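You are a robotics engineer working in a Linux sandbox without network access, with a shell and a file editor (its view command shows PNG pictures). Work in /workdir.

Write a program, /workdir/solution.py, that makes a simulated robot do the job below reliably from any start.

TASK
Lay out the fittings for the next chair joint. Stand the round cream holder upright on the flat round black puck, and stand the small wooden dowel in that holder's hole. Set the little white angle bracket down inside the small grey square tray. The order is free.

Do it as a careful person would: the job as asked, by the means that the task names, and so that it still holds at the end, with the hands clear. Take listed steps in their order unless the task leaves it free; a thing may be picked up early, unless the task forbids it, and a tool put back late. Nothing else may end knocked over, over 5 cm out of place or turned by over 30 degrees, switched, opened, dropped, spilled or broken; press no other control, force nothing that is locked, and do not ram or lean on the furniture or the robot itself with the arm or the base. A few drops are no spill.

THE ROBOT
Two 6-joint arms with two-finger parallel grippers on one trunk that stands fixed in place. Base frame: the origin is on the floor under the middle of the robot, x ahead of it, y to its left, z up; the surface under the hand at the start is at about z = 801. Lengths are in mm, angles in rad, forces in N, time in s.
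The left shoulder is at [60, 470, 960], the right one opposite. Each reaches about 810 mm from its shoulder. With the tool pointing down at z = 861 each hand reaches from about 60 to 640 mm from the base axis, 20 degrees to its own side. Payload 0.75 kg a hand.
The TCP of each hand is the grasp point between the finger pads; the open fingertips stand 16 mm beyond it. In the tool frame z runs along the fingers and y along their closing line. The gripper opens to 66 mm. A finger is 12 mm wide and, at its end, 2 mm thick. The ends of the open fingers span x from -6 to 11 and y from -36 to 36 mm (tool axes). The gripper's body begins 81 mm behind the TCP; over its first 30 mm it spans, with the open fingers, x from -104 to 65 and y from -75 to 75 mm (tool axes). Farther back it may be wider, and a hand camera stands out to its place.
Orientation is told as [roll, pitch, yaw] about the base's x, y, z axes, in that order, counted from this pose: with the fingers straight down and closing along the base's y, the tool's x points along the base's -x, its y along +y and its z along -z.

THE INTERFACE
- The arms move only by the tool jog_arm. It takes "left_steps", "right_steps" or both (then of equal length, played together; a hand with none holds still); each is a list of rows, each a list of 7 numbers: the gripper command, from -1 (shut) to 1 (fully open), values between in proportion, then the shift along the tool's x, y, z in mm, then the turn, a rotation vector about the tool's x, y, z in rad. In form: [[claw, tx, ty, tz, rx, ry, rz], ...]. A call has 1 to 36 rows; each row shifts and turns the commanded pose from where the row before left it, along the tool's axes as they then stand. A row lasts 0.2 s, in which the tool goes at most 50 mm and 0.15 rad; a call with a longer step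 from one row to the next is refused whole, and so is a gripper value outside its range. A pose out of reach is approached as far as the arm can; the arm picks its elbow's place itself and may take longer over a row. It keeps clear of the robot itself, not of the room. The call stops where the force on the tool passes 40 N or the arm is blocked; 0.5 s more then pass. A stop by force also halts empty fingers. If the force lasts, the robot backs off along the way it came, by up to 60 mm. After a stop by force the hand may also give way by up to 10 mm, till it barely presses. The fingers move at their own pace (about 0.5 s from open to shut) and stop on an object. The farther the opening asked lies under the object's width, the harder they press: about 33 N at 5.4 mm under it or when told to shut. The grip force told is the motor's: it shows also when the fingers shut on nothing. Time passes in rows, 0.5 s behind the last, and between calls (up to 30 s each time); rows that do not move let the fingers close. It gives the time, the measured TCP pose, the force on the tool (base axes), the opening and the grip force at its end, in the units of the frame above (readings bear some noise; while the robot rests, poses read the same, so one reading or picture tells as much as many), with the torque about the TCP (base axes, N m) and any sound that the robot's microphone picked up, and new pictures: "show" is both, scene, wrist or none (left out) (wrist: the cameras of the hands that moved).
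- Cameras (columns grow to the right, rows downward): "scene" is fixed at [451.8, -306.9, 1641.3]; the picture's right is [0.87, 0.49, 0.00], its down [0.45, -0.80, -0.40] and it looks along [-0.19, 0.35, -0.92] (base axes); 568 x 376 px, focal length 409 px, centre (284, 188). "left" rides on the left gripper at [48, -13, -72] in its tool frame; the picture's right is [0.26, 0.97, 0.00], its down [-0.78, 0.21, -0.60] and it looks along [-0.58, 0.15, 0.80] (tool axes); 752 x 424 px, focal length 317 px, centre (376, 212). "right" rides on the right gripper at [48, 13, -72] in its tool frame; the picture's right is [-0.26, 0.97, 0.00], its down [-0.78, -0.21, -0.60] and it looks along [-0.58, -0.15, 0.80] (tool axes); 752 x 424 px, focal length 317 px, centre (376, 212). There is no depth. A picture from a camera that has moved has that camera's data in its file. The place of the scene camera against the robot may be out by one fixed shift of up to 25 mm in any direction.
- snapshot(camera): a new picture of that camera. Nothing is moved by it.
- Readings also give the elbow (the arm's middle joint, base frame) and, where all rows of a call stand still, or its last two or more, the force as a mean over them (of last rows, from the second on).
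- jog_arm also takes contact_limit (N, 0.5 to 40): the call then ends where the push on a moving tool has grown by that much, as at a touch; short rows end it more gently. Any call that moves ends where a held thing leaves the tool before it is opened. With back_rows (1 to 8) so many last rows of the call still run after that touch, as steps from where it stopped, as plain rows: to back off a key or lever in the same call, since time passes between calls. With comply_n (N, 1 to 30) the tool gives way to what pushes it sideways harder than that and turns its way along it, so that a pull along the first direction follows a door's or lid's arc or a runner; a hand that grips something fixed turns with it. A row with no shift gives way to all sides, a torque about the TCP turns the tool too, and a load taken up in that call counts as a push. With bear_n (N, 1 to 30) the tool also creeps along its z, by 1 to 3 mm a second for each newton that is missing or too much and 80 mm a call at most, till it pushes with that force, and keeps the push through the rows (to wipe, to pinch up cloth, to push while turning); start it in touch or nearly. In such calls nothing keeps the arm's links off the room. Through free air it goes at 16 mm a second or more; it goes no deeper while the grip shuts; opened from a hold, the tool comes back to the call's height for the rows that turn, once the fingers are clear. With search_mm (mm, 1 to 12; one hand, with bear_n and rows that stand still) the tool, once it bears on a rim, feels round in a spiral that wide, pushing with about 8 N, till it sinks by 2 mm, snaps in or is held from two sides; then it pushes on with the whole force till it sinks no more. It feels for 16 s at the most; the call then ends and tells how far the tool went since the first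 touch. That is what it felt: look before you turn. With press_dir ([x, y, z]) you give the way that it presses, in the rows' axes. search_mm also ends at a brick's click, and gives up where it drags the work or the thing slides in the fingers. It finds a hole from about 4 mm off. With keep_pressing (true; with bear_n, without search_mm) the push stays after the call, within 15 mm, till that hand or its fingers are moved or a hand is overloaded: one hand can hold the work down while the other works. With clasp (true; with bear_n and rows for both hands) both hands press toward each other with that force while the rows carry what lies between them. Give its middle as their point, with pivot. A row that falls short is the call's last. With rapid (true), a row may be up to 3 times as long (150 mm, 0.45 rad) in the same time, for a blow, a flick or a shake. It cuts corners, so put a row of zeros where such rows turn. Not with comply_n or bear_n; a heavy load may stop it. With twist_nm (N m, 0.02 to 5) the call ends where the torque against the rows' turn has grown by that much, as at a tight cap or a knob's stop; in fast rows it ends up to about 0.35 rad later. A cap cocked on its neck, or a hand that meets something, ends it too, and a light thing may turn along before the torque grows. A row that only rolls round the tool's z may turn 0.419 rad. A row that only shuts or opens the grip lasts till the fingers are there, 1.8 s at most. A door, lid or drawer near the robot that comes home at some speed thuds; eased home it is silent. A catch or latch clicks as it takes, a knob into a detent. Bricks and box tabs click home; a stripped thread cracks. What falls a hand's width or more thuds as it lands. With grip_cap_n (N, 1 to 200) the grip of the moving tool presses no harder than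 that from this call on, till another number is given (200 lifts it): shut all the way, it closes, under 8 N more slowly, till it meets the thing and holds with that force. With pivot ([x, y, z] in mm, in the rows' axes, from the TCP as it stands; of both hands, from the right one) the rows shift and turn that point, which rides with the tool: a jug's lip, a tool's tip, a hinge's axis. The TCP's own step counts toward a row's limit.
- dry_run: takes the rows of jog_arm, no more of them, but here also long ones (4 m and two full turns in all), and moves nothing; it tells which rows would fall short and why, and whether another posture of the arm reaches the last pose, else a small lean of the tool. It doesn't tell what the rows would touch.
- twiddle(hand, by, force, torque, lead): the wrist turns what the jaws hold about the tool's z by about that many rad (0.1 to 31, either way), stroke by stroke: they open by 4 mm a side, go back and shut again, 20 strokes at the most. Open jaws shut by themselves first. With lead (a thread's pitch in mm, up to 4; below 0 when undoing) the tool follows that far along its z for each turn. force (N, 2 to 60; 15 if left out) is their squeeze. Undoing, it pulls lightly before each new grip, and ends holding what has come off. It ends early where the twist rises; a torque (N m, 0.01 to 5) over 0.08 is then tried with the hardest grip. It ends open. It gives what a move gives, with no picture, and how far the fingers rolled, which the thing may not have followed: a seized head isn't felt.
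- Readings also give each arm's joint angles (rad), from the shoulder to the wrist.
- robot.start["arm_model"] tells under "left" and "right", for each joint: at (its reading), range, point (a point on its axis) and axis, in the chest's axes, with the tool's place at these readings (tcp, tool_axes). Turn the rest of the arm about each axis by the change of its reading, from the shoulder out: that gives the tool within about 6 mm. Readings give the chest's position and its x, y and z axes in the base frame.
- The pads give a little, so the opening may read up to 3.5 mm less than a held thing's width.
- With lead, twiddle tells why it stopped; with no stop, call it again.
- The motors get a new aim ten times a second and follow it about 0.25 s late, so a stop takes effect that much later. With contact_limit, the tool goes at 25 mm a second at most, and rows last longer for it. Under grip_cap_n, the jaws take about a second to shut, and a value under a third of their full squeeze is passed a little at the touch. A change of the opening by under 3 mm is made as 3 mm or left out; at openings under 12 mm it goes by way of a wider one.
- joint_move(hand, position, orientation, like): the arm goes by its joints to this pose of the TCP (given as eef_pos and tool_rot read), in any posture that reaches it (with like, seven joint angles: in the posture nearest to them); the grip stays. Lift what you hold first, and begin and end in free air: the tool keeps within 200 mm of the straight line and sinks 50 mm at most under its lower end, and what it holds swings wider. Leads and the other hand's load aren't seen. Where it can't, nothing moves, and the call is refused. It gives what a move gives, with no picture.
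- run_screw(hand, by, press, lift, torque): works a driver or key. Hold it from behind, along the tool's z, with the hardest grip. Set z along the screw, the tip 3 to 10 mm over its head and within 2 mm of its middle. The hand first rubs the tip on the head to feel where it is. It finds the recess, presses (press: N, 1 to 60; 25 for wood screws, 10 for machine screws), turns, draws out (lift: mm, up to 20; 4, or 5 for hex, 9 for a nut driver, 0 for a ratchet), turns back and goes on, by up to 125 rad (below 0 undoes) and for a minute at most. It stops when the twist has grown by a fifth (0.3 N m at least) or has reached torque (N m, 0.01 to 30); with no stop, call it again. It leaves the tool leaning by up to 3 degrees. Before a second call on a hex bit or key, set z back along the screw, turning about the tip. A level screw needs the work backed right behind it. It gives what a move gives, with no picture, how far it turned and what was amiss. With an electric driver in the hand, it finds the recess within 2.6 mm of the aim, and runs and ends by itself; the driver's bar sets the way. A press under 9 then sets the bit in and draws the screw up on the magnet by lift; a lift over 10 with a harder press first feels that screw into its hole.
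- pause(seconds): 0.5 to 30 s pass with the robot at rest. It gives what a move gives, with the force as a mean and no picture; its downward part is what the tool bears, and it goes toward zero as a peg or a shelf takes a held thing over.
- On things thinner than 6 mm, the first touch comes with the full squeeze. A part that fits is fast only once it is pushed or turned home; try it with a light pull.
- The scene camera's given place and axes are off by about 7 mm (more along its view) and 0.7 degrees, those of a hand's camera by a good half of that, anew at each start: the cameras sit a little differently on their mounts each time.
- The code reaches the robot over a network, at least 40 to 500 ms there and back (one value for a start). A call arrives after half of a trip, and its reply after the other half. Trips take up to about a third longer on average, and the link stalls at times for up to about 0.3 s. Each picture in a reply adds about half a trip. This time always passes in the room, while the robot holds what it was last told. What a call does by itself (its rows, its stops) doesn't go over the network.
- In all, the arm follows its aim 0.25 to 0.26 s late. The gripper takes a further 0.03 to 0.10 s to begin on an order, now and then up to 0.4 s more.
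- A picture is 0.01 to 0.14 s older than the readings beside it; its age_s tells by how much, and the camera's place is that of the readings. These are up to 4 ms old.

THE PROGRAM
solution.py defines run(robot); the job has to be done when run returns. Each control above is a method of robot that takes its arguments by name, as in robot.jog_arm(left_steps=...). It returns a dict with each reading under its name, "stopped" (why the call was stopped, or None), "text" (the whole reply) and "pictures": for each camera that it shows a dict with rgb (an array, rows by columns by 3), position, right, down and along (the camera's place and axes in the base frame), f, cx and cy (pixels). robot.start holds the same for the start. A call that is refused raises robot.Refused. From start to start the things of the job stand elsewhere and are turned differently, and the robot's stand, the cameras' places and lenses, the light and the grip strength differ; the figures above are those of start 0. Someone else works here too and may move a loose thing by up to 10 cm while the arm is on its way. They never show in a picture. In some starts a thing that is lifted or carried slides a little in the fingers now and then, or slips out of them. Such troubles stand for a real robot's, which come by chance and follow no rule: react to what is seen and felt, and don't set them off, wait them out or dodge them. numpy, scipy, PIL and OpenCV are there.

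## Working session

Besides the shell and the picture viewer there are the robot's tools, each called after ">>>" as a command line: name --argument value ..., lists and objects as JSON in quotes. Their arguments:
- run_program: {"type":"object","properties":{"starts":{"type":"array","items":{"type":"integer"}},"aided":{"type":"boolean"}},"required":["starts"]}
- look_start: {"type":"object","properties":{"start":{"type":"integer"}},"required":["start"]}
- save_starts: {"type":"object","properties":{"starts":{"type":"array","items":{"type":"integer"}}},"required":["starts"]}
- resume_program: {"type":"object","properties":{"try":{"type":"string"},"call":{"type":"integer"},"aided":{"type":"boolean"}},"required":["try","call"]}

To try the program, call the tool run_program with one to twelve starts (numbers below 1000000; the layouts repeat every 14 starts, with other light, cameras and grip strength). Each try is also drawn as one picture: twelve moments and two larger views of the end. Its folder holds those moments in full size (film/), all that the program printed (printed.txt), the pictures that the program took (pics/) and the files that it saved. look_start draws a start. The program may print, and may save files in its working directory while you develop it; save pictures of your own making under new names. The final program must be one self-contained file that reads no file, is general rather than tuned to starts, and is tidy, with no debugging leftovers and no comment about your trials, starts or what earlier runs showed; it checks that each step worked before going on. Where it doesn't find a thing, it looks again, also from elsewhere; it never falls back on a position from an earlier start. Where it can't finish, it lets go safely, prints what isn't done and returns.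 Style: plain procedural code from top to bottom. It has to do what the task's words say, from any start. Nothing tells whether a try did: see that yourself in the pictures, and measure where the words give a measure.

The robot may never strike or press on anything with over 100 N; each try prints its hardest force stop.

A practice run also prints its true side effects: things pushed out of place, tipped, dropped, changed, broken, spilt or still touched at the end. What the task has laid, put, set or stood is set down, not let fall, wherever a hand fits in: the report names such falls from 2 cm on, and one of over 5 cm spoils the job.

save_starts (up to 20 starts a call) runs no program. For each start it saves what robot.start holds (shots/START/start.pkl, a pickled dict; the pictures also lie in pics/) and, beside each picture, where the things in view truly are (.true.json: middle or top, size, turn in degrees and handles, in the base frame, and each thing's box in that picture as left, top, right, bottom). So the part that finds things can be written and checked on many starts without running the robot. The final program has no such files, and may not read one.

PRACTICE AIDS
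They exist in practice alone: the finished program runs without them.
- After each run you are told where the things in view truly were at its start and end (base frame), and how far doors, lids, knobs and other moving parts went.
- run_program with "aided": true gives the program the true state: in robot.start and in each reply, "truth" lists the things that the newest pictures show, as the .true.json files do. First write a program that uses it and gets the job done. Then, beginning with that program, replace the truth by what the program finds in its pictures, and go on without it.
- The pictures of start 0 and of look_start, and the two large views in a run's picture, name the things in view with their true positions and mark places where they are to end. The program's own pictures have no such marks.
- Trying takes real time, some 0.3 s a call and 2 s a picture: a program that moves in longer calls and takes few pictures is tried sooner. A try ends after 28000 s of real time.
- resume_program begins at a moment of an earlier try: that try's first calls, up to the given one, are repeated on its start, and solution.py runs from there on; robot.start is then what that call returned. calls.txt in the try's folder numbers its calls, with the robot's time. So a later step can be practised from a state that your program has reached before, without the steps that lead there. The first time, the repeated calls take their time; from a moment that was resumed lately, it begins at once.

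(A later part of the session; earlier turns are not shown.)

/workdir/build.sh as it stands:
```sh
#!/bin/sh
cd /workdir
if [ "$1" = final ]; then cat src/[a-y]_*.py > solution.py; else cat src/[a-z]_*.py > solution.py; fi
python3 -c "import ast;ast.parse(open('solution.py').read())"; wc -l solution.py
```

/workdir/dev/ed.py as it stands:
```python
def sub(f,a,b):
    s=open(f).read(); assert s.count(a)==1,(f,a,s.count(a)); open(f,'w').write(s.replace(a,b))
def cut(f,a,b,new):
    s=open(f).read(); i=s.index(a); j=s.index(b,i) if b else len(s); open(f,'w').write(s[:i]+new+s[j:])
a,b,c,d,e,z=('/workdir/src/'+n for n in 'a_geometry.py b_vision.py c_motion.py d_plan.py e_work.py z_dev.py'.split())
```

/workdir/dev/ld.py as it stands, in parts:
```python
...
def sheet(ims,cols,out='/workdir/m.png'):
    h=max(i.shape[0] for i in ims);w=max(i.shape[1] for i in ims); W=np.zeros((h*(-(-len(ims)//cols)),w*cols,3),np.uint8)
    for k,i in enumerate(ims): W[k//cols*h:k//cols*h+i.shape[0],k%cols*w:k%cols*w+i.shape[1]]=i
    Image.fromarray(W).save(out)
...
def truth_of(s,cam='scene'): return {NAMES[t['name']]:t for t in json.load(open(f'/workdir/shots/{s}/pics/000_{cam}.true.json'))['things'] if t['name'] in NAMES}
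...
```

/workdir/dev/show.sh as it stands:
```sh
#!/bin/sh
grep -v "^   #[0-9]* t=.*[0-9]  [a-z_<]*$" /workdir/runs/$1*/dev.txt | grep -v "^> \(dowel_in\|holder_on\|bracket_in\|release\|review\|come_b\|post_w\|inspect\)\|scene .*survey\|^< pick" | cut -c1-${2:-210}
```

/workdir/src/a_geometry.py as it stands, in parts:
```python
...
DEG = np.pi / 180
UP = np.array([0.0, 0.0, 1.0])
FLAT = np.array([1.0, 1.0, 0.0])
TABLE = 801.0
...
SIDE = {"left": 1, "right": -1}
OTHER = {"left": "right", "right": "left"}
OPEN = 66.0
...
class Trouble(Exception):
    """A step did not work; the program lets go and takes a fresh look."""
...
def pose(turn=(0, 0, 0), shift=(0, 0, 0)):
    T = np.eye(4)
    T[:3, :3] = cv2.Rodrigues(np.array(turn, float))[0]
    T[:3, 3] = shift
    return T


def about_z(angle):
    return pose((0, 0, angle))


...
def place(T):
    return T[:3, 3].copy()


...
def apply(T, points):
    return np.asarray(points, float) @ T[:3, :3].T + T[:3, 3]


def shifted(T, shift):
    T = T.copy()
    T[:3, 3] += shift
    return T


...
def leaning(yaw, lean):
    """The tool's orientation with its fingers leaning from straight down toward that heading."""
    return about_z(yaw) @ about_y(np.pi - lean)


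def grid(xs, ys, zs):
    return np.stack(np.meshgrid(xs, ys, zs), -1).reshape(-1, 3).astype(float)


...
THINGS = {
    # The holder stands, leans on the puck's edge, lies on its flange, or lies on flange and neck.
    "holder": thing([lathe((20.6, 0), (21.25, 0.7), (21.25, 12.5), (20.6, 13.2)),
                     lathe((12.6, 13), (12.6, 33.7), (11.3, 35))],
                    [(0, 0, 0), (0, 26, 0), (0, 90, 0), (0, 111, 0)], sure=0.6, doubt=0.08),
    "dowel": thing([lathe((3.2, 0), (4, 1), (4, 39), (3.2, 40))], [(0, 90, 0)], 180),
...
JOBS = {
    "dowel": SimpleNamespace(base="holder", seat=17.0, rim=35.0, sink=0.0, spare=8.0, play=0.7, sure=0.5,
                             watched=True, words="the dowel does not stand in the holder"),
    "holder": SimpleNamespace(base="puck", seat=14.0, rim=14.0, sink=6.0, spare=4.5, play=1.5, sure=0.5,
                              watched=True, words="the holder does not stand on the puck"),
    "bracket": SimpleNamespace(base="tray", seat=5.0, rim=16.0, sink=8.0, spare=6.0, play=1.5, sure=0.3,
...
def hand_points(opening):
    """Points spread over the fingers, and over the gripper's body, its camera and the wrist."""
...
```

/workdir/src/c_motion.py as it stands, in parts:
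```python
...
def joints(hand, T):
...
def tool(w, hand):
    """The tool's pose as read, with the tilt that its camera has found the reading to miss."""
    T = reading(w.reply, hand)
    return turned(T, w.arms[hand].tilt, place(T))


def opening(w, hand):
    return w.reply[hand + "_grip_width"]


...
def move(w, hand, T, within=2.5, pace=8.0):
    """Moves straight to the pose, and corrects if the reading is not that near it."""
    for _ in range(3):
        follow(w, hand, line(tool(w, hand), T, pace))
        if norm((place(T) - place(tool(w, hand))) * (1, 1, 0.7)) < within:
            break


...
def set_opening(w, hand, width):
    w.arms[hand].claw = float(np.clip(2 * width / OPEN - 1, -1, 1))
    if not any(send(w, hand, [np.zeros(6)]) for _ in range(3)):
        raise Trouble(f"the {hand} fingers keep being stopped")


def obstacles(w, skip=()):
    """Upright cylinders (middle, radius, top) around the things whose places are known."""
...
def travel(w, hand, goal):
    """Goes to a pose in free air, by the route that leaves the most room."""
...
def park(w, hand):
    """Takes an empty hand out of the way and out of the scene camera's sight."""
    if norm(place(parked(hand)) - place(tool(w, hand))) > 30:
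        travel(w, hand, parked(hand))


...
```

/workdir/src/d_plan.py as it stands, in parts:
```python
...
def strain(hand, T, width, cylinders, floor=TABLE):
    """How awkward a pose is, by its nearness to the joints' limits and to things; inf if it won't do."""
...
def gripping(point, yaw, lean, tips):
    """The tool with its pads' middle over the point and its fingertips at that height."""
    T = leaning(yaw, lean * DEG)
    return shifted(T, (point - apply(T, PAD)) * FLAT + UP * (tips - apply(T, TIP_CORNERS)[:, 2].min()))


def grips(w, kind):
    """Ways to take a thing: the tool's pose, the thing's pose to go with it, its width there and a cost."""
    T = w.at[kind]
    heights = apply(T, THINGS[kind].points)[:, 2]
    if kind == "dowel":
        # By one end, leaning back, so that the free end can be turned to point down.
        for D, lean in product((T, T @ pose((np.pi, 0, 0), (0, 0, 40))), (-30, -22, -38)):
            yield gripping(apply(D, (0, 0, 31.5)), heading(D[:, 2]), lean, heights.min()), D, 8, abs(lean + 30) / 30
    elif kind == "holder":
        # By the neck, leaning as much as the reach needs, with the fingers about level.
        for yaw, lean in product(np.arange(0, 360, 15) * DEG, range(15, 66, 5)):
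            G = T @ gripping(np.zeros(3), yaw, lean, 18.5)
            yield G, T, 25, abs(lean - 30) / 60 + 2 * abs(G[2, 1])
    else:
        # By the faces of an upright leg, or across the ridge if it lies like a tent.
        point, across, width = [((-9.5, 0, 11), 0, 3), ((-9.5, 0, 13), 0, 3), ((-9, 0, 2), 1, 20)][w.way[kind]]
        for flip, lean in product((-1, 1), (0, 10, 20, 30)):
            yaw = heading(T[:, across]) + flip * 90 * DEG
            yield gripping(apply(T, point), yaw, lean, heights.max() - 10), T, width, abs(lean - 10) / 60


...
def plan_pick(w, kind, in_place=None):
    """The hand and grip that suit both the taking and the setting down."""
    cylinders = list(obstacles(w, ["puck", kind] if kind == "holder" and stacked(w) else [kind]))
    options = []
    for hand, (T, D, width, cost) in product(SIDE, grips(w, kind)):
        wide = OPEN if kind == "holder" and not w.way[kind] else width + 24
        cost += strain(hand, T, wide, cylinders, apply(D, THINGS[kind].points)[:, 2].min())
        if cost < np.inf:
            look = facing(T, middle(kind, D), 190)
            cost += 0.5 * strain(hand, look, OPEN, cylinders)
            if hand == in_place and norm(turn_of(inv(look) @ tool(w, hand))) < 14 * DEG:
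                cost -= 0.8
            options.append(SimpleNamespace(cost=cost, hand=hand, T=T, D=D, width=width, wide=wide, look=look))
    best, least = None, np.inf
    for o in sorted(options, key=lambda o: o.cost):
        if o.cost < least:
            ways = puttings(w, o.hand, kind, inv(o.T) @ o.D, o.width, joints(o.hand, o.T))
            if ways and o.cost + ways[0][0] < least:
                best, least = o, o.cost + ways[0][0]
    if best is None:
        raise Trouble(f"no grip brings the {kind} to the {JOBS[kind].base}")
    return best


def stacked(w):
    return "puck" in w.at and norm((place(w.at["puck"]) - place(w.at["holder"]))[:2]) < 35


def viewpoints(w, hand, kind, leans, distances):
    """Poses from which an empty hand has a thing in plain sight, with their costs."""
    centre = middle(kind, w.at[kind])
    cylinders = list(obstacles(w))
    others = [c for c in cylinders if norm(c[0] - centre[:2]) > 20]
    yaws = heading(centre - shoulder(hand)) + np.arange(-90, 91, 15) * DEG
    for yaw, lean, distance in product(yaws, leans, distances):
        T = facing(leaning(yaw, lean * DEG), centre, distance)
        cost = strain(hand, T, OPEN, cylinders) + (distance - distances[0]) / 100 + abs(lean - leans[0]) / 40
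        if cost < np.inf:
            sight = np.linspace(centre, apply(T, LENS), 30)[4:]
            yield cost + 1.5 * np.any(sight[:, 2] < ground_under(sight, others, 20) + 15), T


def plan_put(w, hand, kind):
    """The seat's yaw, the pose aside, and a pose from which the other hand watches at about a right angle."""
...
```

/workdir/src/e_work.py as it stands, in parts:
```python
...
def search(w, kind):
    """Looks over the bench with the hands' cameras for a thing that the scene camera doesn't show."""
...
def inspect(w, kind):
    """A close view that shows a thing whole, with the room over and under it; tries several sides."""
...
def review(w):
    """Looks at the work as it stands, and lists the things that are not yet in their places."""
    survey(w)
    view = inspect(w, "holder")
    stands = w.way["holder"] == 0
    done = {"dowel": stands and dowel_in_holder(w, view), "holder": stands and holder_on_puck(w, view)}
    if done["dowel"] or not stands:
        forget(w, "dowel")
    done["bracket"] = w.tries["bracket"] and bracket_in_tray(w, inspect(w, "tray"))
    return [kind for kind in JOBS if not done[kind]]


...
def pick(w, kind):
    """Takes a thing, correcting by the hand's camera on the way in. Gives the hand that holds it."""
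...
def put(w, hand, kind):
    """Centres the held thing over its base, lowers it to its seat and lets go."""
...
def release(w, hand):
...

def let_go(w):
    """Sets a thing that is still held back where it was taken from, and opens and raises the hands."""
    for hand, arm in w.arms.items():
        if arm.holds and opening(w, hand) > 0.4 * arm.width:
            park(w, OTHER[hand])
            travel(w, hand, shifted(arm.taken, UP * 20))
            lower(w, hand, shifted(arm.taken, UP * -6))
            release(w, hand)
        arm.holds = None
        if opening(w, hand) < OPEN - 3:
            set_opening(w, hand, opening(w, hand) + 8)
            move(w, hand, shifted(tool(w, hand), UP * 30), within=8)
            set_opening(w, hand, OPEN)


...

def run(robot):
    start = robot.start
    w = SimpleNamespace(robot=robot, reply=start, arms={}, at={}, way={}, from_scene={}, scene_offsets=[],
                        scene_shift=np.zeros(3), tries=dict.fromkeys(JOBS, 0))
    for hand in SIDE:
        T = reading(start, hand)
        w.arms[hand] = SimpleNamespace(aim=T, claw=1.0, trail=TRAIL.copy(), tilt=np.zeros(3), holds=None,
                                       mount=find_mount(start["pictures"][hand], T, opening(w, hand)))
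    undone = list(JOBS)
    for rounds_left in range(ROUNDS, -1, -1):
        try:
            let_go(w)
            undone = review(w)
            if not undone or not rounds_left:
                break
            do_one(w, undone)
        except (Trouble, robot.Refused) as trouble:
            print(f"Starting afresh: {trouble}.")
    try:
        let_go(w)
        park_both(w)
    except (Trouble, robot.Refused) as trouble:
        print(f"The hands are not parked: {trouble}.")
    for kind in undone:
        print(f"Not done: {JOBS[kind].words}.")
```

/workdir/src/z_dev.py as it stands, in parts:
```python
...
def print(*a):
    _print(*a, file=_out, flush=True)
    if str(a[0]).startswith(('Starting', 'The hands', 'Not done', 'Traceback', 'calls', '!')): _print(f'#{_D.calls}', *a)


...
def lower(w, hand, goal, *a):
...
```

```bash
cd /workdir; for r in 022 023 024; do echo == $r; dev/show.sh $r 170 | grep -v "^       \(puck\|tray\|bracket\)\|bracket\|tray\|^< \(dowel\|holder\)" | head -42; done; tail -3 runs/023*/dev.txt
```

```text
== 022
  fit #0 fingers 0.92 | [-3.  -1.9  3.2][ 0.2 -0.  -0.7] find_mount
  fit #0 fingers 1.00 | [ 7.3  0.9 -4.6][ 0.1  0.1 -0.2] find_mount
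  find #12 right holder 3.2s 0.63 way 2 [504.5 -95.  822.5] tilt [ 4.2 -3.4  0. ] true [511. -96. 822.] err [-6.5  1.   0.5] spot<inspect<review
  find #18 left holder 2.7s NONE without_others<inspect<do_one
  find #18 left puck 0.4s 0.96 way 0 [537.1 -41.3 802.6] tilt [-2.6  2.4  0. ] true [528. -36. 808.] err [ 9.1 -5.3 -5.4] spot<inspect<do_one
> pick holder
Starting afresh: no grip brings the holder to the puck.
  find #27 right holder 2.9s 0.66 way 3 [508.7 -93.7 821.3] tilt [-0.3  0.   0. ] true [511. -96. 822.] err [-2.3  2.3 -0.7] spot<inspect<review
  find #33 left holder 2.6s 0.71 way 2 [519.  -98.5 829.2] tilt [ 2.4 -1.8 -0. ] true [511. -96. 822.] err [ 8.  -2.5  7.2] without_others<inspect<do_one
  find #33 left puck 0.4s 0.94 way 0 [537.9 -42.9 807.3] tilt [-2.8  1.1 -0. ] true [528. -36. 808.] err [ 9.9 -6.9 -0.7] spot<inspect<do_one
> pick holder
Starting afresh: no grip brings the holder to the puck.
  find #43 right holder 3.6s 0.63 way 3 [509.5 -93.8 820.9] tilt [-0.8  0.7  0. ] true [511. -96. 822.] err [-1.5  2.2 -1.1] spot<inspect<review
  find #49 left holder 2.5s 0.72 way 2 [519.7 -99.6 829. ] tilt [ 2.3 -1.  -0. ] true [511. -96. 822.] err [ 8.7 -3.6  7. ] without_others<inspect<do_one
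  find #49 left puck 0.5s 0.96 way 0 [537.5 -42.6 808.1] tilt [-2.3  1.8  0. ] true [528. -36. 808.] err [ 9.5 -6.6  0.1] spot<inspect<do_one
> pick holder
Starting afresh: no grip brings the holder to the puck.
  find #58 right holder 3.6s 0.66 way 3 [509.1 -93.3 821.1] tilt [-0.3  0.6  0. ] true [511. -96. 822.] err [-1.9  2.7 -0.9] spot<inspect<review
  find #66 right holder 0.0s NONE without_others<approach<pick
   #81 lower [ 381.2 -299.4  830.8] 2.3/13.1 1.2/12.3 1.0/11.5 0.6/9.5 0.1/7.7 0.4/6.0 1.7/3.7 0.4/1.8 0.4/-0.3 F [2.9, 1.8, 7.6] pick<do_one
   #108 lower [ 473.4 -128.6  828.1] 2.9/27.1 2.2/26.5 0.8/25.9 1.1/25.5 1.5/25.0 1.2/21.6 0.8/18.4 0.9/16.1 1.0/14.3 1.2/12.6 0.6/10.8 1.1/8.8 1.0/8.2 1.2/8.0 1.6/7.7 F 
  find #119 right holder 3.5s 0.67 way 2 [509.4 -91.7 821.2] tilt [-0.3 -1.9 -0. ] true [512. -93. 822.] err [-2.6  1.3 -0.8] spot<inspect<review
< review = ['dowel', 'holder']
  find #128 left holder 2.7s 0.72 way 2 [519.9 -95.  829.4] tilt [-2.2  0.8 -0. ] true [512. -93. 822.] err [ 7.9 -2.   7.4] without_others<inspect<do_one
  find #128 left puck 0.4s 0.93 way 0 [537.5 -42.7 807.7] tilt [-2.1  1.5  0. ] true [528. -36. 808.] err [ 9.5 -6.7 -0.3] spot<inspect<do_one
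> pick holder
  find #136 right holder 2.9s 0.76 way 2 [514.7 -94.2 827.9] tilt [ 0.5  0.2 -0. ] true [512. -93. 822.] err [ 2.7 -1.2  5.9] spot<approach<pick
  fit #139 holder 0.82 | [-0.7  0.7 -2.6][-0.4 -0.2 -0.2] refine<pick<do_one
       holder [514.3 -94.2 824.9] true [512. -93. 822.] err [ 2.3 -1.2  2.9]
  fit #143 holder 0.81 | [-0.1 -0.4 -0.2][-0.4  0.1  0.2] refine<pick<do_one
       holder [514.  -94.2 825. ] true [512. -93. 822.] err [ 2.  -1.2  3. ]
   #150 lower [ 510.1 -111.6  831. ] 1.8/12.1 1.5/8.8 2.3/5.0 0.8/3.8 0.7/2.9 3.1/3.3 0.6/-0.5 F [8.6, 3.6, 2.2] pick<do_one
> put right holder
  fit #159 holder 0.91 | [-1.5 -0.1  1.1][ 0.  -0.4 -0.1] come_beside<put<do_one
       holder [ 427.  -143.2  860. ] true [ 432. -143.  861.] err [-5.  -0.2 -1. ]
  find #159 right puck 0.4s 0.95 way 0 [528.5 -34.3 806.2] tilt [ 0.8  0.4 -0. ] true [528. -36. 808.] err [ 0.5  1.7 -1.8] spot<come_beside<put
  find #162 left puck 0.5s 0.98 way 0 [550.7 -43.8 814.4] tilt [-2.3 -0.2 -0. ] true [528. -36. 808.] err [22.7 -7.8  6.4] post_watcher<put<do_one
  find #164 left puck 0.7s 0.98 way 0 [548.7 -45.5 814.9] tilt [-2.   0.2  0. ] true [528. -36. 808.] err [20.7 -9.5  6.9] post_watcher<put<do_one
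  fit #166 holder 0.90 #166 holder 0.79 #166 puck 0.37 #166 puck 0.99 | [ 0.1  0.1 -0.1][-0.2  0.1 -0.1] [-4.2 -0.3  1.9][-0.1 -0.5  0.4] [-3.2 -1.   1.9][ 0.3 -0.6  0.2]
       holder [528.9 -36.3 845.9] true [532. -36. 846.] err [-3.1 -0.3 -0.1]
  fit #168 holder 0.89 #168 holder 0.85 #168 puck 0.67 #168 puck 0.99 | [ 0.1  0.  -0. ][-0.   0.1 -0.1] [ 0.5 -0.   1. ][ 0.  -0.5 -0.8] [ 0.9 -2.7 -0.6][ 0.3 -0.8  0.1]
       holder [523.1 -35.4 838.6] true [527. -35. 839.] err [-3.9 -0.4 -0.4]
== 023
  fit #0 fingers 1.00 | [-1.9 -3.1  0.9][-0.   0.1  0.2] find_mount
  fit #0 fingers 0.81 | [  5.6  -5.  -12.4][ 0.2  0.  -0.5] find_mount
  find #15 left holder 2.2s 0.68 way 3 [596.8  73.6 815.6] tilt [-1.8 -0.5 -0. ] true [597.  62. 820.] err [-0.2 11.6 -4.4] spot<inspect<review
  find #20 left holder 2.3s 0.69 way 3 [592.5  74.1 816. ] tilt [-1.6  0.8 -0. ] true [597.  62. 820.] err [-4.5 12.1 -4. ] without_others<inspect<do_one
  find #20 left puck 0.4s 0.97 way 0 [592.8  11.7 801.6] tilt [-1.   2.6  0. ] true [586.   1. 808.] err [ 6.8 10.7 -6.4] spot<inspect<do_one
> pick holder
Starting afresh: no grip brings the holder to the puck.
  find #28 left holder 2.4s 0.67 way 3 [596.5  74.6 815.6] tilt [-1.3 -0.3 -0. ] true [597.  62. 820.] err [-0.5 12.6 -4.4] spot<inspect<review
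  find #33 left holder 2.5s 0.70 way 3 [591.9  73.8 815.7] tilt [-2.  0. -0.] true [597.  62. 820.] err [-5.1 11.8 -4.3] without_others<inspect<do_one
  find #33 left puck 0.4s 0.97 way 0 [594.1  11.5 800.4] tilt [-1.   2.6  0. ] true [586.   1. 808.] err [ 8.1 10.5 -7.6] spot<inspect<do_one
> pick holder
Starting afresh: no grip brings the holder to the puck.
  find #42 left holder 2.4s 0.66 way 3 [596.6  74.4 815.8] tilt [-1.4  0.9 -0. ] true [597.  62. 820.] err [-0.4 12.4 -4.2] spot<inspect<review
  find #47 left holder 2.6s 0.73 way 3 [591.3  73.9 815.8] tilt [-1.9  0.1  0. ] true [597.  62. 820.] err [-5.7 11.9 -4.2] without_others<inspect<do_one
  find #47 left puck 0.4s 0.97 way 0 [592.7  11.9 801.2] tilt [-0.6  2.6  0. ] true [586.   1. 808.] err [ 6.7 10.9 -6.8] spot<inspect<do_one
> pick holder
Starting afresh: no grip brings the holder to the puck.
  find #54 left holder 2.2s 0.66 way 3 [596.6  74.3 815.9] tilt [-1.4 -0.2 -0. ] true [597.  62. 820.] err [-0.4 12.3 -4.1] spot<inspect<review
  find #64 right holder 0.0s NONE without_others<approach<pick
  find #81 left holder 2.3s 0.66 way 3 [596.1  75.  815.8] tilt [-1.  2.  0.] true [597.  62. 820.] err [-0.9 13.  -4.2] spot<inspect<review
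  find #94 right holder 0.0s NONE without_others<approach<pick
   #112 lower [ 466.5 -243.4  822.4] 3.0/13.5 2.2/12.0 1.6/12.2 2.0/8.4 1.4/8.3 0.6/6.9 1.2/6.5 2.3/5.2 0.5/3.0 0.6/2.6 0.1/1.0 0.1/0.3 F [6.0, 5.4, 7.0] pick<do_one
   #140 lower [440.6  -4.2 819.5] 1.3/23.2 2.1/18.9 1.2/17.8 0.9/16.5 1.3/16.6 1.4/16.2 1.1/14.2 1.1/9.7 1.4/9.3 1.7/6.6 0.7/6.1 0.8/6.1 0.9/6.1 1.2/6.2 2.7/6.2 F [2.7, 5
  find #151 left holder 0.9s 0.67 way 3 [595.5  74.5 815.8] tilt [-1.4  1.   0. ] true [597.  62. 820.] err [-1.5 12.5 -4.2] spot<inspect<review
< review = ['dowel', 'holder']
  find #164 left holder 1.0s 0.71 way 3 [590.2  73.3 816.2] tilt [-1.6  0.4  0. ] true [597.  62. 820.] err [-6.8 11.3 -3.8] without_others<inspect<do_one
  find #164 left puck 0.2s 0.98 way 0 [592.5  11.7 801. ] tilt [-1.3  2.5 -0. ] true [586.   1. 808.] err [ 6.5 10.7 -7. ] spot<inspect<do_one
> pick holder
Starting afresh: no grip brings the holder to the puck.
  find #173 left holder 1.0s 0.67 way 3 [595.5  74.6 815.9] tilt [-1.6 -0.2 -0. ] true [597.  62. 820.] err [-1.5 12.6 -4.1] spot<inspect<review
< review = ['dowel', 'holder']
Not done: the dowel does not stand in the holder.
Not done: the holder does not stand on the puck.
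calls 182 cpu 125
== 024
  fit #0 fingers 0.90 | [1.2 3.3 4. ][ 0.3  0.  -0.5] find_mount
  fit #0 fingers 0.60 | [  6.1  -3.4 -10.8][ 0.2  0.  -0.5] find_mount
  find #11 right holder 1.0s 0.64 way 0 [553.8  17.7 835.4] tilt [ 2.  -4.6 -0. ] true [548.  -4. 827.] err [ 5.8 21.7  8.4] spot<inspect<review
> search dowel
  find #18 left holder 1.2s 0.79 way 1 [547.6   5.  841.6] tilt [ 0.9 -5.7 -0. ] true [548.  -4. 827.] err [-0.4  9.  14.6] without_others<search<do_one
  find #18 left dowel 0.7s NONE search<do_one
  find #21 left holder 1.3s 0.82 way 1 [550.1   7.9 834.4] tilt [ 2.3 -4.6  0. ] true [548.  -4. 827.] err [ 2.1 11.9  7.4] without_others<search<do_one
  find #21 left dowel 0.6s NONE search<do_one
  find #24 left holder 0.0s NONE without_others<search<do_one
  find #24 left dowel 0.3s NONE search<do_one
  find #27 left holder 1.9s 0.79 way 1 [548.2  14.3 825.5] tilt [ 1.  -4.1  0. ] true [548.  -4. 827.] err [ 0.2 18.3 -1.5] without_others<search<do_one
  find #27 left dowel 0.8s NONE search<do_one
  find #32 right holder 1.3s 0.81 way 2 [589.4  14.9 814.2] tilt [ 2.  -1.9  0. ] true [548.  -4. 827.] err [ 41.4  18.9 -12.8] without_others<search<do_one
  find #32 right dowel 0.5s NONE search<do_one
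  find #35 right holder 1.1s 0.84 way 1 [567.6  -3.  817.5] tilt [ 0.3  0.  -0. ] true [548.  -4. 827.] err [19.6  1.  -9.5] without_others<search<do_one
  find #35 right dowel 0.2s NONE search<do_one
  find #38 right holder 0.0s NONE without_others<search<do_one
  find #38 right dowel 0.5s NONE search<do_one
  find #41 right holder 0.8s 0.76 way 1 [561.5 -19.8 825.3] tilt [ 1.4 -1.4  0. ] true [548.  -4. 827.] err [ 13.5 -15.8  -1.7] without_others<search<do_one
  find #41 right dowel 0.5s NONE search<do_one
Starting afresh: the dowel is nowhere to be seen.
  find #47 left holder 1.3s 0.74 way 1 [541.1 -12.8 833.8] tilt [ 3.  -3.7 -0. ] true [548.  -4. 827.] err [-6.9 -8.8  6.8] spot<inspect<review
  find #52 left holder 1.4s 0.85 way 1 [543.   -1.3 823.5] tilt [ 1.4 -2.5 -0. ] true [548.  -4. 827.] err [-5.   2.7 -3.5] without_others<inspect<do_one
  find #52 left puck 0.2s 0.97 way 0 [584.3   2.2 799.5] tilt [ 3.2 -0.6  0. ] true [583.   7. 808.] err [ 1.3 -4.8 -8.5] spot<inspect<do_one
> pick holder
  find #56 left holder 1.7s 0.78 way 1 [540.2  -5.1 819.7] tilt [ 0.8 -3.1  0. ] true [548.  -4. 827.] err [-7.8 -1.1 -7.3] spot<approach<pick
  fit #59 holder 0.84 | [ 1.6 -4.2  0.6][ 0.4 -0.4 -0.9] refine<pick<do_one
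       holder [537.9 -10.2 820. ] true [548.  -4. 827.] err [-10.1  -6.2  -7. ]
  fit #62 holder 0.79 | [2.5 1.  1.6][ 0.2 -0.3 -0.9] refine<pick<do_one
       holder [540.   -9.5 821.9] true [548.  -4. 827.] err [-8.  -5.5 -5.1]
   #71 lower [532.   -6.6 839. ] 5.6/10.0 1.6/9.6 1.2/7.5 0.6/5.7 0.7/4.9 1.8/4.6 2.0/5.0 0.1/1.6 1.4/-2.4 F [-11.5, 9.8, 3.3] pick<do_one
> put left holder
  fit #79 holder 0.89 | [ 0.3 -0.4  2.6][ 1.6  0.7 -0. ] come_beside<put<do_one
       holder [496.5 -23.  854.3] true [504. -17. 856.] err [-7.5 -6.  -1.7]
  find #79 left puck 0.3s 0.97 way 0 [583.5  -2.1 808.2] tilt [ 1.5 -1.5  0. ] true [583.   7. 808.] err [ 0.5 -9.1  0.2] spot<come_beside<put
  find #83 right puck 0.2s 0.96 way 0 [578.7  17.2 784.6] tilt [-3.8 -0.   0. ] true [583.   7. 808.] err [ -4.3  10.2 -23.4] post_watcher<put<do_one
  find #85 right puck 0.1s 0.97 way 0 [578.2  22.7 784.6] tilt [-3.8 -0.6 -0. ] true [583.   7. 808.] err [ -4.8  15.7 -23.4] post_watcher<put<do_one
  fit #87 holder 0.85 #87 holder 0.66 #87 puck 0.99 #87 puck 0.98 | [ 0.9 -0.8 -0.6][-0.2 -0.6  0. ] [-4.   4.  -0.6][-0.1 -0.6 -0.6] [-4.4  6.  -3.2][-0.2 -0.6 -0. ] wat
       holder [582.2  -5.2 845.6] true [588.   2. 848.] err [-5.8 -7.2 -2.4]
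  fit #89 holder 0.82 #89 holder 0.74 #89 puck 0.99 #89 puck 0.97 | [ 0.1 -0.2 -0.1][-0.1 -0.3  0. ] [-0.1 -0.8  0.6][ 0.2 -0.4 -0. ] [ 0.1  2.  -1.5][-0.6 -0.4 -0.1] wat
       holder [577.1  -0.1 837. ] true [584.   8. 840.] err [-6.9 -8.1 -3. ]
   #96 lower [571.8   4.5 840.4] 0.3/11.9 0.6/8.2 0.4/6.5 0.4/6.4 0.9/6.3 1.4/6.2 1.8/6.1 F [6.0, -5.0, 7.7] put<do_one
Not done: the dowel does not stand in the holder.
Not done: the holder does not stand on the puck.
calls 182 cpu 125
```

```bash
cd /workdir/dev; cat > t_fall.py <<'E'
from ld import *
import ld
rng=np.random.default_rng(0)
res={}
pucks=[truth_of(s)['puck']['centre'] for s in range(14)]
def best(w,top,tipz,wide,body_margin=0):
    T=w.at['holder']; cyl=list(obstacles(w,['holder'])); floor=TABLE; out=np.inf
    for yaw,lean in product(np.arange(0,360,10)*DEG,range(15,top+1,5)):
        G=T@gripping(np.zeros(3),yaw,lean,tipz)
        if G[2,2]>-.3: continue
        for hand in SIDE: out=min(out,strain(hand,G,wide,cyl,floor))
    return out<np.inf
for n in range(60):
    p=np.array(pucks[n%14])*FLAT+UP*TABLE; a=rng.uniform(80,280)*DEG; way=2+n//14%2
    T=shifted(about_z(a+rng.normal()*25*DEG)@THINGS['holder'].rests[way],p+62*np.array([np.cos(a),np.sin(a),0]))
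    w=SimpleNamespace(at=dict(puck=pose(shift=p),holder=T),way=dict(holder=way))
    for top,wide in product((65,75,95,110),(49,39)):
        res.setdefault((way,top,wide),[]).append(best(w,top,18.5,wide))
for k,v in sorted(res.items()): print(k,np.mean(v).round(2),len(v))
for lean in (55,60,65,70,75):
    T=gripping(np.array([550,0,0.]),-.7,lean,TABLE+14+18.5); tips,body=(apply(T,p) for p in hand_points(25)); print(lean,body[:,2].min()-TABLE,strain('left',T,25,[]),joints('left',T))
E
python3 t_fall.py
```

```text
(2, 65, 39) 1.0 32
(2, 65, 49) 1.0 32
(2, 75, 39) 1.0 32
(2, 75, 49) 1.0 32
(2, 95, 39) 1.0 32
(2, 95, 49) 1.0 32
(2, 110, 39) 1.0 32
(2, 110, 49) 1.0 32
(3, 65, 39) 0.0 28
(3, 65, 49) 0.0 28
(3, 75, 39) 0.89 28
(3, 75, 49) 0.89 28
(3, 95, 39) 0.93 28
(3, 95, 49) 0.93 28
(3, 110, 39) 0.93 28
(3, 110, 49) 0.93 28
55 28.17209459316848 inf [-0.79  0.99  1.15  1.05  0.08 -1.09]
60 19.412642748014036 inf [-0.79  1.    1.21  2.52  0.13 -2.57]
65 10.75279359390936 3.909250799813835 [-0.79  1.01  1.25  2.83  0.26 -2.87]
70 2.2584538118773025 inf [-0.79  1.03  1.29  2.92  0.4  -2.97]
75 -6.005729543318125 inf [-0.79  1.05  1.31  2.97  0.54 -3.01]
```

```bash
cd /workdir/dev; python3 - <<'E'
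from ld import *
ims=[]
for r,ids in (('022_start44',(12,27,33,136)),('023_start46',(15,20)),('024_start43',(11,47))):
    for i in ids:
        f=sorted(glob.glob(f'/workdir/runs/{r}/o_{i:03d}_*'))[0]; im=np.array(Image.open(f).convert('RGB'))
        ims.append(im[:,50:450][50:450] if im.shape[0]==500 else im[:,:400])
sheet(ims,4)
E
```

```text
(no output)
```

View /workdir/m.png

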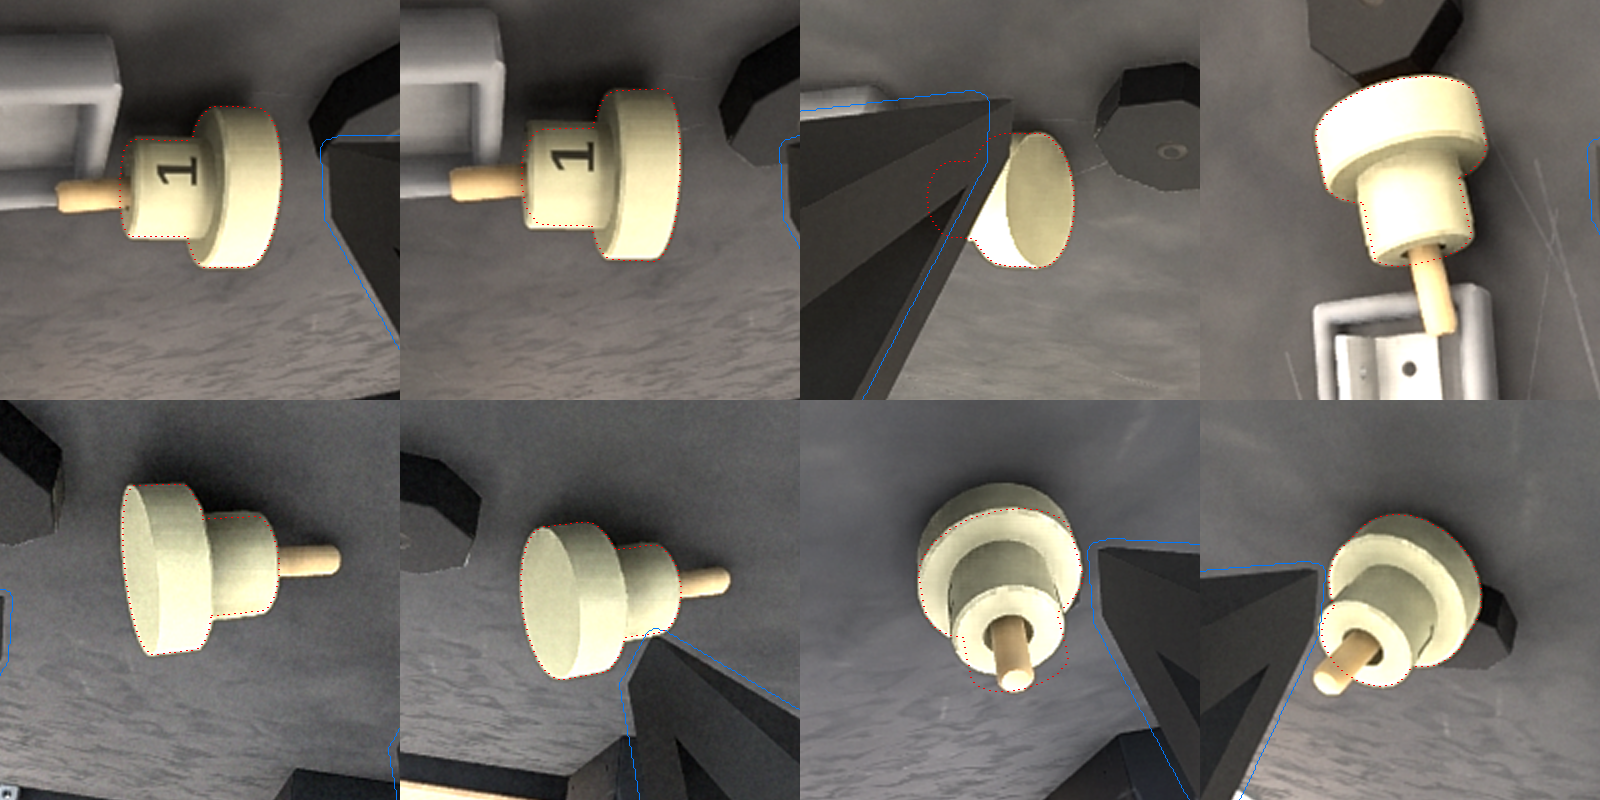

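```bash
cd /workdir/dev; python3 - <<'E'
from ed import *
sub(a,'(0, 26, 0), (0, 90, 0), (0, 111, 0)], sure=0.6, doubt=0.08','(0, 30, 0), (0, 90, 0), (0, 111, 0)], sure=0.6, doubt=0.05')
sub(d,'''        for yaw, lean in product(np.arange(0, 360, 15) * DEG, range(15, 66, 5)):
            G = T @ gripping(np.zeros(3), yaw, lean, 18.5)
''','''        for yaw, lean in product(np.arange(0, 360, 15) * DEG, range(15, 86 if fallen(w, kind) else 61, 5)):
            G = T @ gripping(np.zeros(3), yaw, lean, 20 if fallen(w, kind) else 18.5)
''')
sub(d,'''def grips(w, kind):''','''def fallen(w, kind):
    return kind == "holder" and w.way[kind] > 0


def stacked(w):
    return "puck" in w.at and norm((place(w.at["puck"]) - place(w.at["holder"]))[:2]) < 35


def grips(w, kind):''')
sub(d,'''    return best


def stacked(w):
    return "puck" in w.at and norm((place(w.at["puck"]) - place(w.at["holder"]))[:2]) < 35
''','''    return best


def plan_standing(w, hand):
    """A pose in which a holder that had fallen comes down on its foot on a free part of the table.

    The tool can't lean as far as it may have to; from the slant that is left, the holder rights itself.
    """
    grip, cylinders = w.arms[hand].grip, list(obstacles(w, ["holder"]))
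    spots = [spot for spot in grid(range(330, 491, 40), range(-160, 161, 40), [TABLE])
             if all(norm(spot[:2] - centre) > radius + 55 for centre, radius, _ in cylinders)]
    options = []
    for spot, yaw in product(spots, np.arange(-90, 91, 30) * DEG):
        T = leaning(yaw, min(np.arccos(-grip[2, 2]), 50 * DEG))
        points = apply(T @ grip, THINGS["holder"].points)
        T = shifted(T, spot - points.mean(0) * FLAT - UP * points[:, 2].min())
        options.append((strain(hand, T, 49, cylinders) + norm(place(T) - place(tool(w, hand))) / 300, T))
    cost, T = min(options, key=lambda option: option[0], default=(np.inf, None))
    if cost == np.inf:
        raise Trouble("there is no room to stand the holder up")
    return T
''')
sub(d,'''wide = OPEN if kind == "holder" and not w.way[kind] else width + 24''','''wide = OPEN if kind == "holder" and not fallen(w, kind) else width + 24''')
sub(d,'''    for o in sorted(options, key=lambda o: o.cost):
        if o.cost < least:
''','''    for o in sorted(options, key=lambda o: o.cost):
        if fallen(w, kind):
            return o
        if o.cost < least:
''')
sub(e,'''    stands = w.way["holder"] == 0
''','''    stands = not fallen(w, "holder")
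''')
cut(e,'def let_go(w):','def run(robot):','''def set_down(w, hand, T):
    """Sets the held thing on the table, where the tool has about this pose."""
    park(w, OTHER[hand])
    travel(w, hand, shifted(T, UP * 25))
    lower(w, hand, shifted(T, UP * -20))
    release(w, hand)


def let_go(w):
    """Sets a thing that is still held back where it was taken from, and opens and raises the hands."""
    for hand, arm in w.arms.items():
        if arm.holds and opening(w, hand) > 0.4 * arm.width:
            set_down(w, hand, arm.taken)
        arm.holds = None
        if opening(w, hand) < OPEN - 3:
            set_opening(w, hand, opening(w, hand) + 8)
            move(w, hand, shifted(tool(w, hand), UP * 30), within=8)
            set_opening(w, hand, OPEN)


def do_one(w, undone):
    """Does one job. A fallen holder has to be stood up first; a job that keeps failing waits for the others."""
    if fallen(w, "holder"):
        hand = pick(w, "holder")
        return set_down(w, hand, plan_standing(w, hand))
    kind = min(undone, key=lambda kind: w.tries[kind] // 3)
    w.tries[kind] += 1
    if kind == "bracket" or kind == "holder" and not stacked(w):
        inspect(w, JOBS[kind].base)
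    if kind not in w.at:
        search(w, kind)
    put(w, pick(w, kind), kind)


''')
E
cd ..; ./build.sh; sed -n '/^def plan_pick/,/^def plan_standing/p' src/d_plan.py
```

```text
1450 solution.py
def plan_pick(w, kind, in_place=None):
    """The hand and grip that suit both the taking and the setting down."""
    cylinders = list(obstacles(w, ["puck", kind] if kind == "holder" and stacked(w) else [kind]))
    options = []
    for hand, (T, D, width, cost) in product(SIDE, grips(w, kind)):
        wide = OPEN if kind == "holder" and not fallen(w, kind) else width + 24
        cost += strain(hand, T, wide, cylinders, apply(D, THINGS[kind].points)[:, 2].min())
        if cost < np.inf:
            look = facing(T, middle(kind, D), 190)
            cost += 0.5 * strain(hand, look, OPEN, cylinders)
            if hand == in_place and norm(turn_of(inv(look) @ tool(w, hand))) < 14 * DEG:
                cost -= 0.8
            options.append(SimpleNamespace(cost=cost, hand=hand, T=T, D=D, width=width, wide=wide, look=look))
    best, least = None, np.inf
    for o in sorted(options, key=lambda o: o.cost):
        if fallen(w, kind):
            return o
        if o.cost < least:
            ways = puttings(w, o.hand, kind, inv(o.T) @ o.D, o.width, joints(o.hand, o.T))
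            if ways and o.cost + ways[0][0] < least:
                best, least = o, o.cost + ways[0][0]
    if best is None:
        raise Trouble(f"no grip brings the {kind} to the {JOBS[kind].base}")
    return best


def plan_standing(w, hand):
```

```bash
cd /workdir/dev; python3 - <<'E'
from ed import *
cut(e,'def do_one(w, undone):','def run(robot):','''def do_one(w, undone):
    """Does one job. The dowel waits for a fallen holder to be stood up, and a job that keeps failing for the others."""
    kind = min(undone, key=lambda kind: (kind == "dowel" and fallen(w, "holder"), w.tries[kind] // 3))
    w.tries[kind] += 1
    if kind == "bracket" or kind == "holder" and not stacked(w):
        inspect(w, JOBS[kind].base)
    if kind not in w.at:
        search(w, kind)
    hand = pick(w, kind)
    if fallen(w, kind):
        set_down(w, hand, plan_standing(w, hand))
    else:
        put(w, hand, kind)


''')
E
cd ..; ./build.sh
```

```text
1451 solution.py
```

>>> resume_program --try "020_start46" --call 141 --aided true

```text
start 46: the program ran to its end; ended at 1297 s after 365 calls; force stops 0; side effects: none; picture: runs/025_start46/film.png
truly, at the start (base frame, mm): dowel holder 1 middle [390.0, 73.0, 819.0], turned 82.0 degrees; locating puck middle [586.0, 1.0, 808.0], turned -32.0 degrees; wooden dowel middle [430.0, 150.0, 805.0], turned -90.0 degrees; hole of dowel holder 1 top [390.0, 73.0, 815.0], turned 82.0 degrees; seat bracket middle [504.0, -198.0, 812.0], turned -146.0 degrees; bracket nest top [439.0, -18.0, 806.0], turned -62.0 degrees; bracket tray middle [439.0, -18.0, 809.0], turned -62.0 degrees; taped riser block middle [602.0, 562.0, 881.0], turned -90.0 degrees
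truly, at the end (base frame, mm): dowel holder 1 middle [534.0, -43.0, 833.0], turned -126.0 degrees; locating puck middle [533.0, -42.0, 808.0], turned -29.0 degrees; hole of dowel holder 1 top [534.0, -43.0, 829.0], turned -126.0 degrees; seat bracket middle [439.0, -17.0, 817.0], turned -65.0 degrees; bracket nest top [438.0, -15.0, 806.0], turned -61.0 degrees
#125 Starting afresh: the dowel's pose stays unclear.
#172 Starting afresh: the dowel's pose stays unclear.
#215 Starting afresh: the dowel's pose stays unclear.
#364 Not done: the dowel does not stand in the holder.
#364 calls 364 cpu 131
```

>>> resume_program --try "020_start49" --call 141 --aided true

```text
start 49: the program ran to its end; ended at 1264 s after 423 calls; force stops 0; side effects: none; picture: runs/026_start49/film.png
truly, at the start (base frame, mm): dowel holder 1 middle [445.0, 120.0, 819.0], turned 10.0 degrees; locating puck middle [519.0, 22.0, 808.0], turned 103.0 degrees; wooden dowel middle [380.0, 150.0, 805.0], turned -90.0 degrees; hole of dowel holder 1 top [445.0, 120.0, 815.0], turned 10.0 degrees; seat bracket middle [357.0, -186.0, 812.0], turned -108.0 degrees; bracket nest top [417.0, -141.0, 806.0], turned 126.0 degrees; bracket tray middle [417.0, -141.0, 809.0], turned 126.0 degrees; taped riser block middle [552.0, 562.0, 881.0], turned -90.0 degrees
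truly, at the end (base frame, mm): dowel holder 1 middle [519.0, 21.0, 833.0], turned 129.0 degrees; locating puck middle [519.0, 22.0, 808.0], turned 103.0 degrees; wooden dowel middle [449.0, 72.0, 805.0], turned -143.0 degrees; hole of dowel holder 1 top [519.0, 21.0, 829.0], turned 129.0 degrees; seat bracket middle [414.0, -141.0, 817.0], turned -147.0 degrees; bracket nest top [419.0, -140.0, 806.0], turned 126.0 degrees; bracket tray middle [419.0, -140.0, 809.0], turned 126.0 degrees
#181 Starting afresh: the dowel is nowhere to be seen.
#227 Starting afresh: the dowel is nowhere to be seen.
#264 Starting afresh: the dowel is nowhere to be seen.
#422 Not done: the dowel does not stand in the holder.
#422 calls 422 cpu 176
```

>>> resume_program --try "020_start48" --call 147 --aided true

```text
start 48: the program ran to its end; ended at 669 s after 212 calls; force stops 0; side effects: none; picture: runs/027_start48/film.png
truly, at the start (base frame, mm): dowel holder 1 middle [415.0, -61.0, 819.0], turned 33.0 degrees; locating puck middle [514.0, -29.0, 808.0], turned 18.0 degrees; wooden dowel middle [380.0, 150.0, 805.0], turned -90.0 degrees; hole of dowel holder 1 top [415.0, -61.0, 815.0], turned 33.0 degrees; seat bracket middle [340.0, -90.0, 812.0], turned -76.0 degrees; bracket nest top [444.0, -199.0, 806.0], turned 156.0 degrees; bracket tray middle [444.0, -199.0, 809.0], turned 156.0 degrees
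truly, at the end (base frame, mm): dowel holder 1 middle [515.0, -29.0, 833.0], turned 110.0 degrees; locating puck middle [515.0, -29.0, 808.0], turned 18.0 degrees; wooden dowel middle [515.0, -30.0, 849.0], turned 77.0 degrees; hole of dowel holder 1 top [515.0, -29.0, 829.0], turned 110.0 degrees; seat bracket middle [444.0, -200.0, 817.0], turned -114.0 degrees; bracket nest top [444.0, -199.0, 806.0], turned 156.0 degrees
#211 calls 211 cpu 48
```

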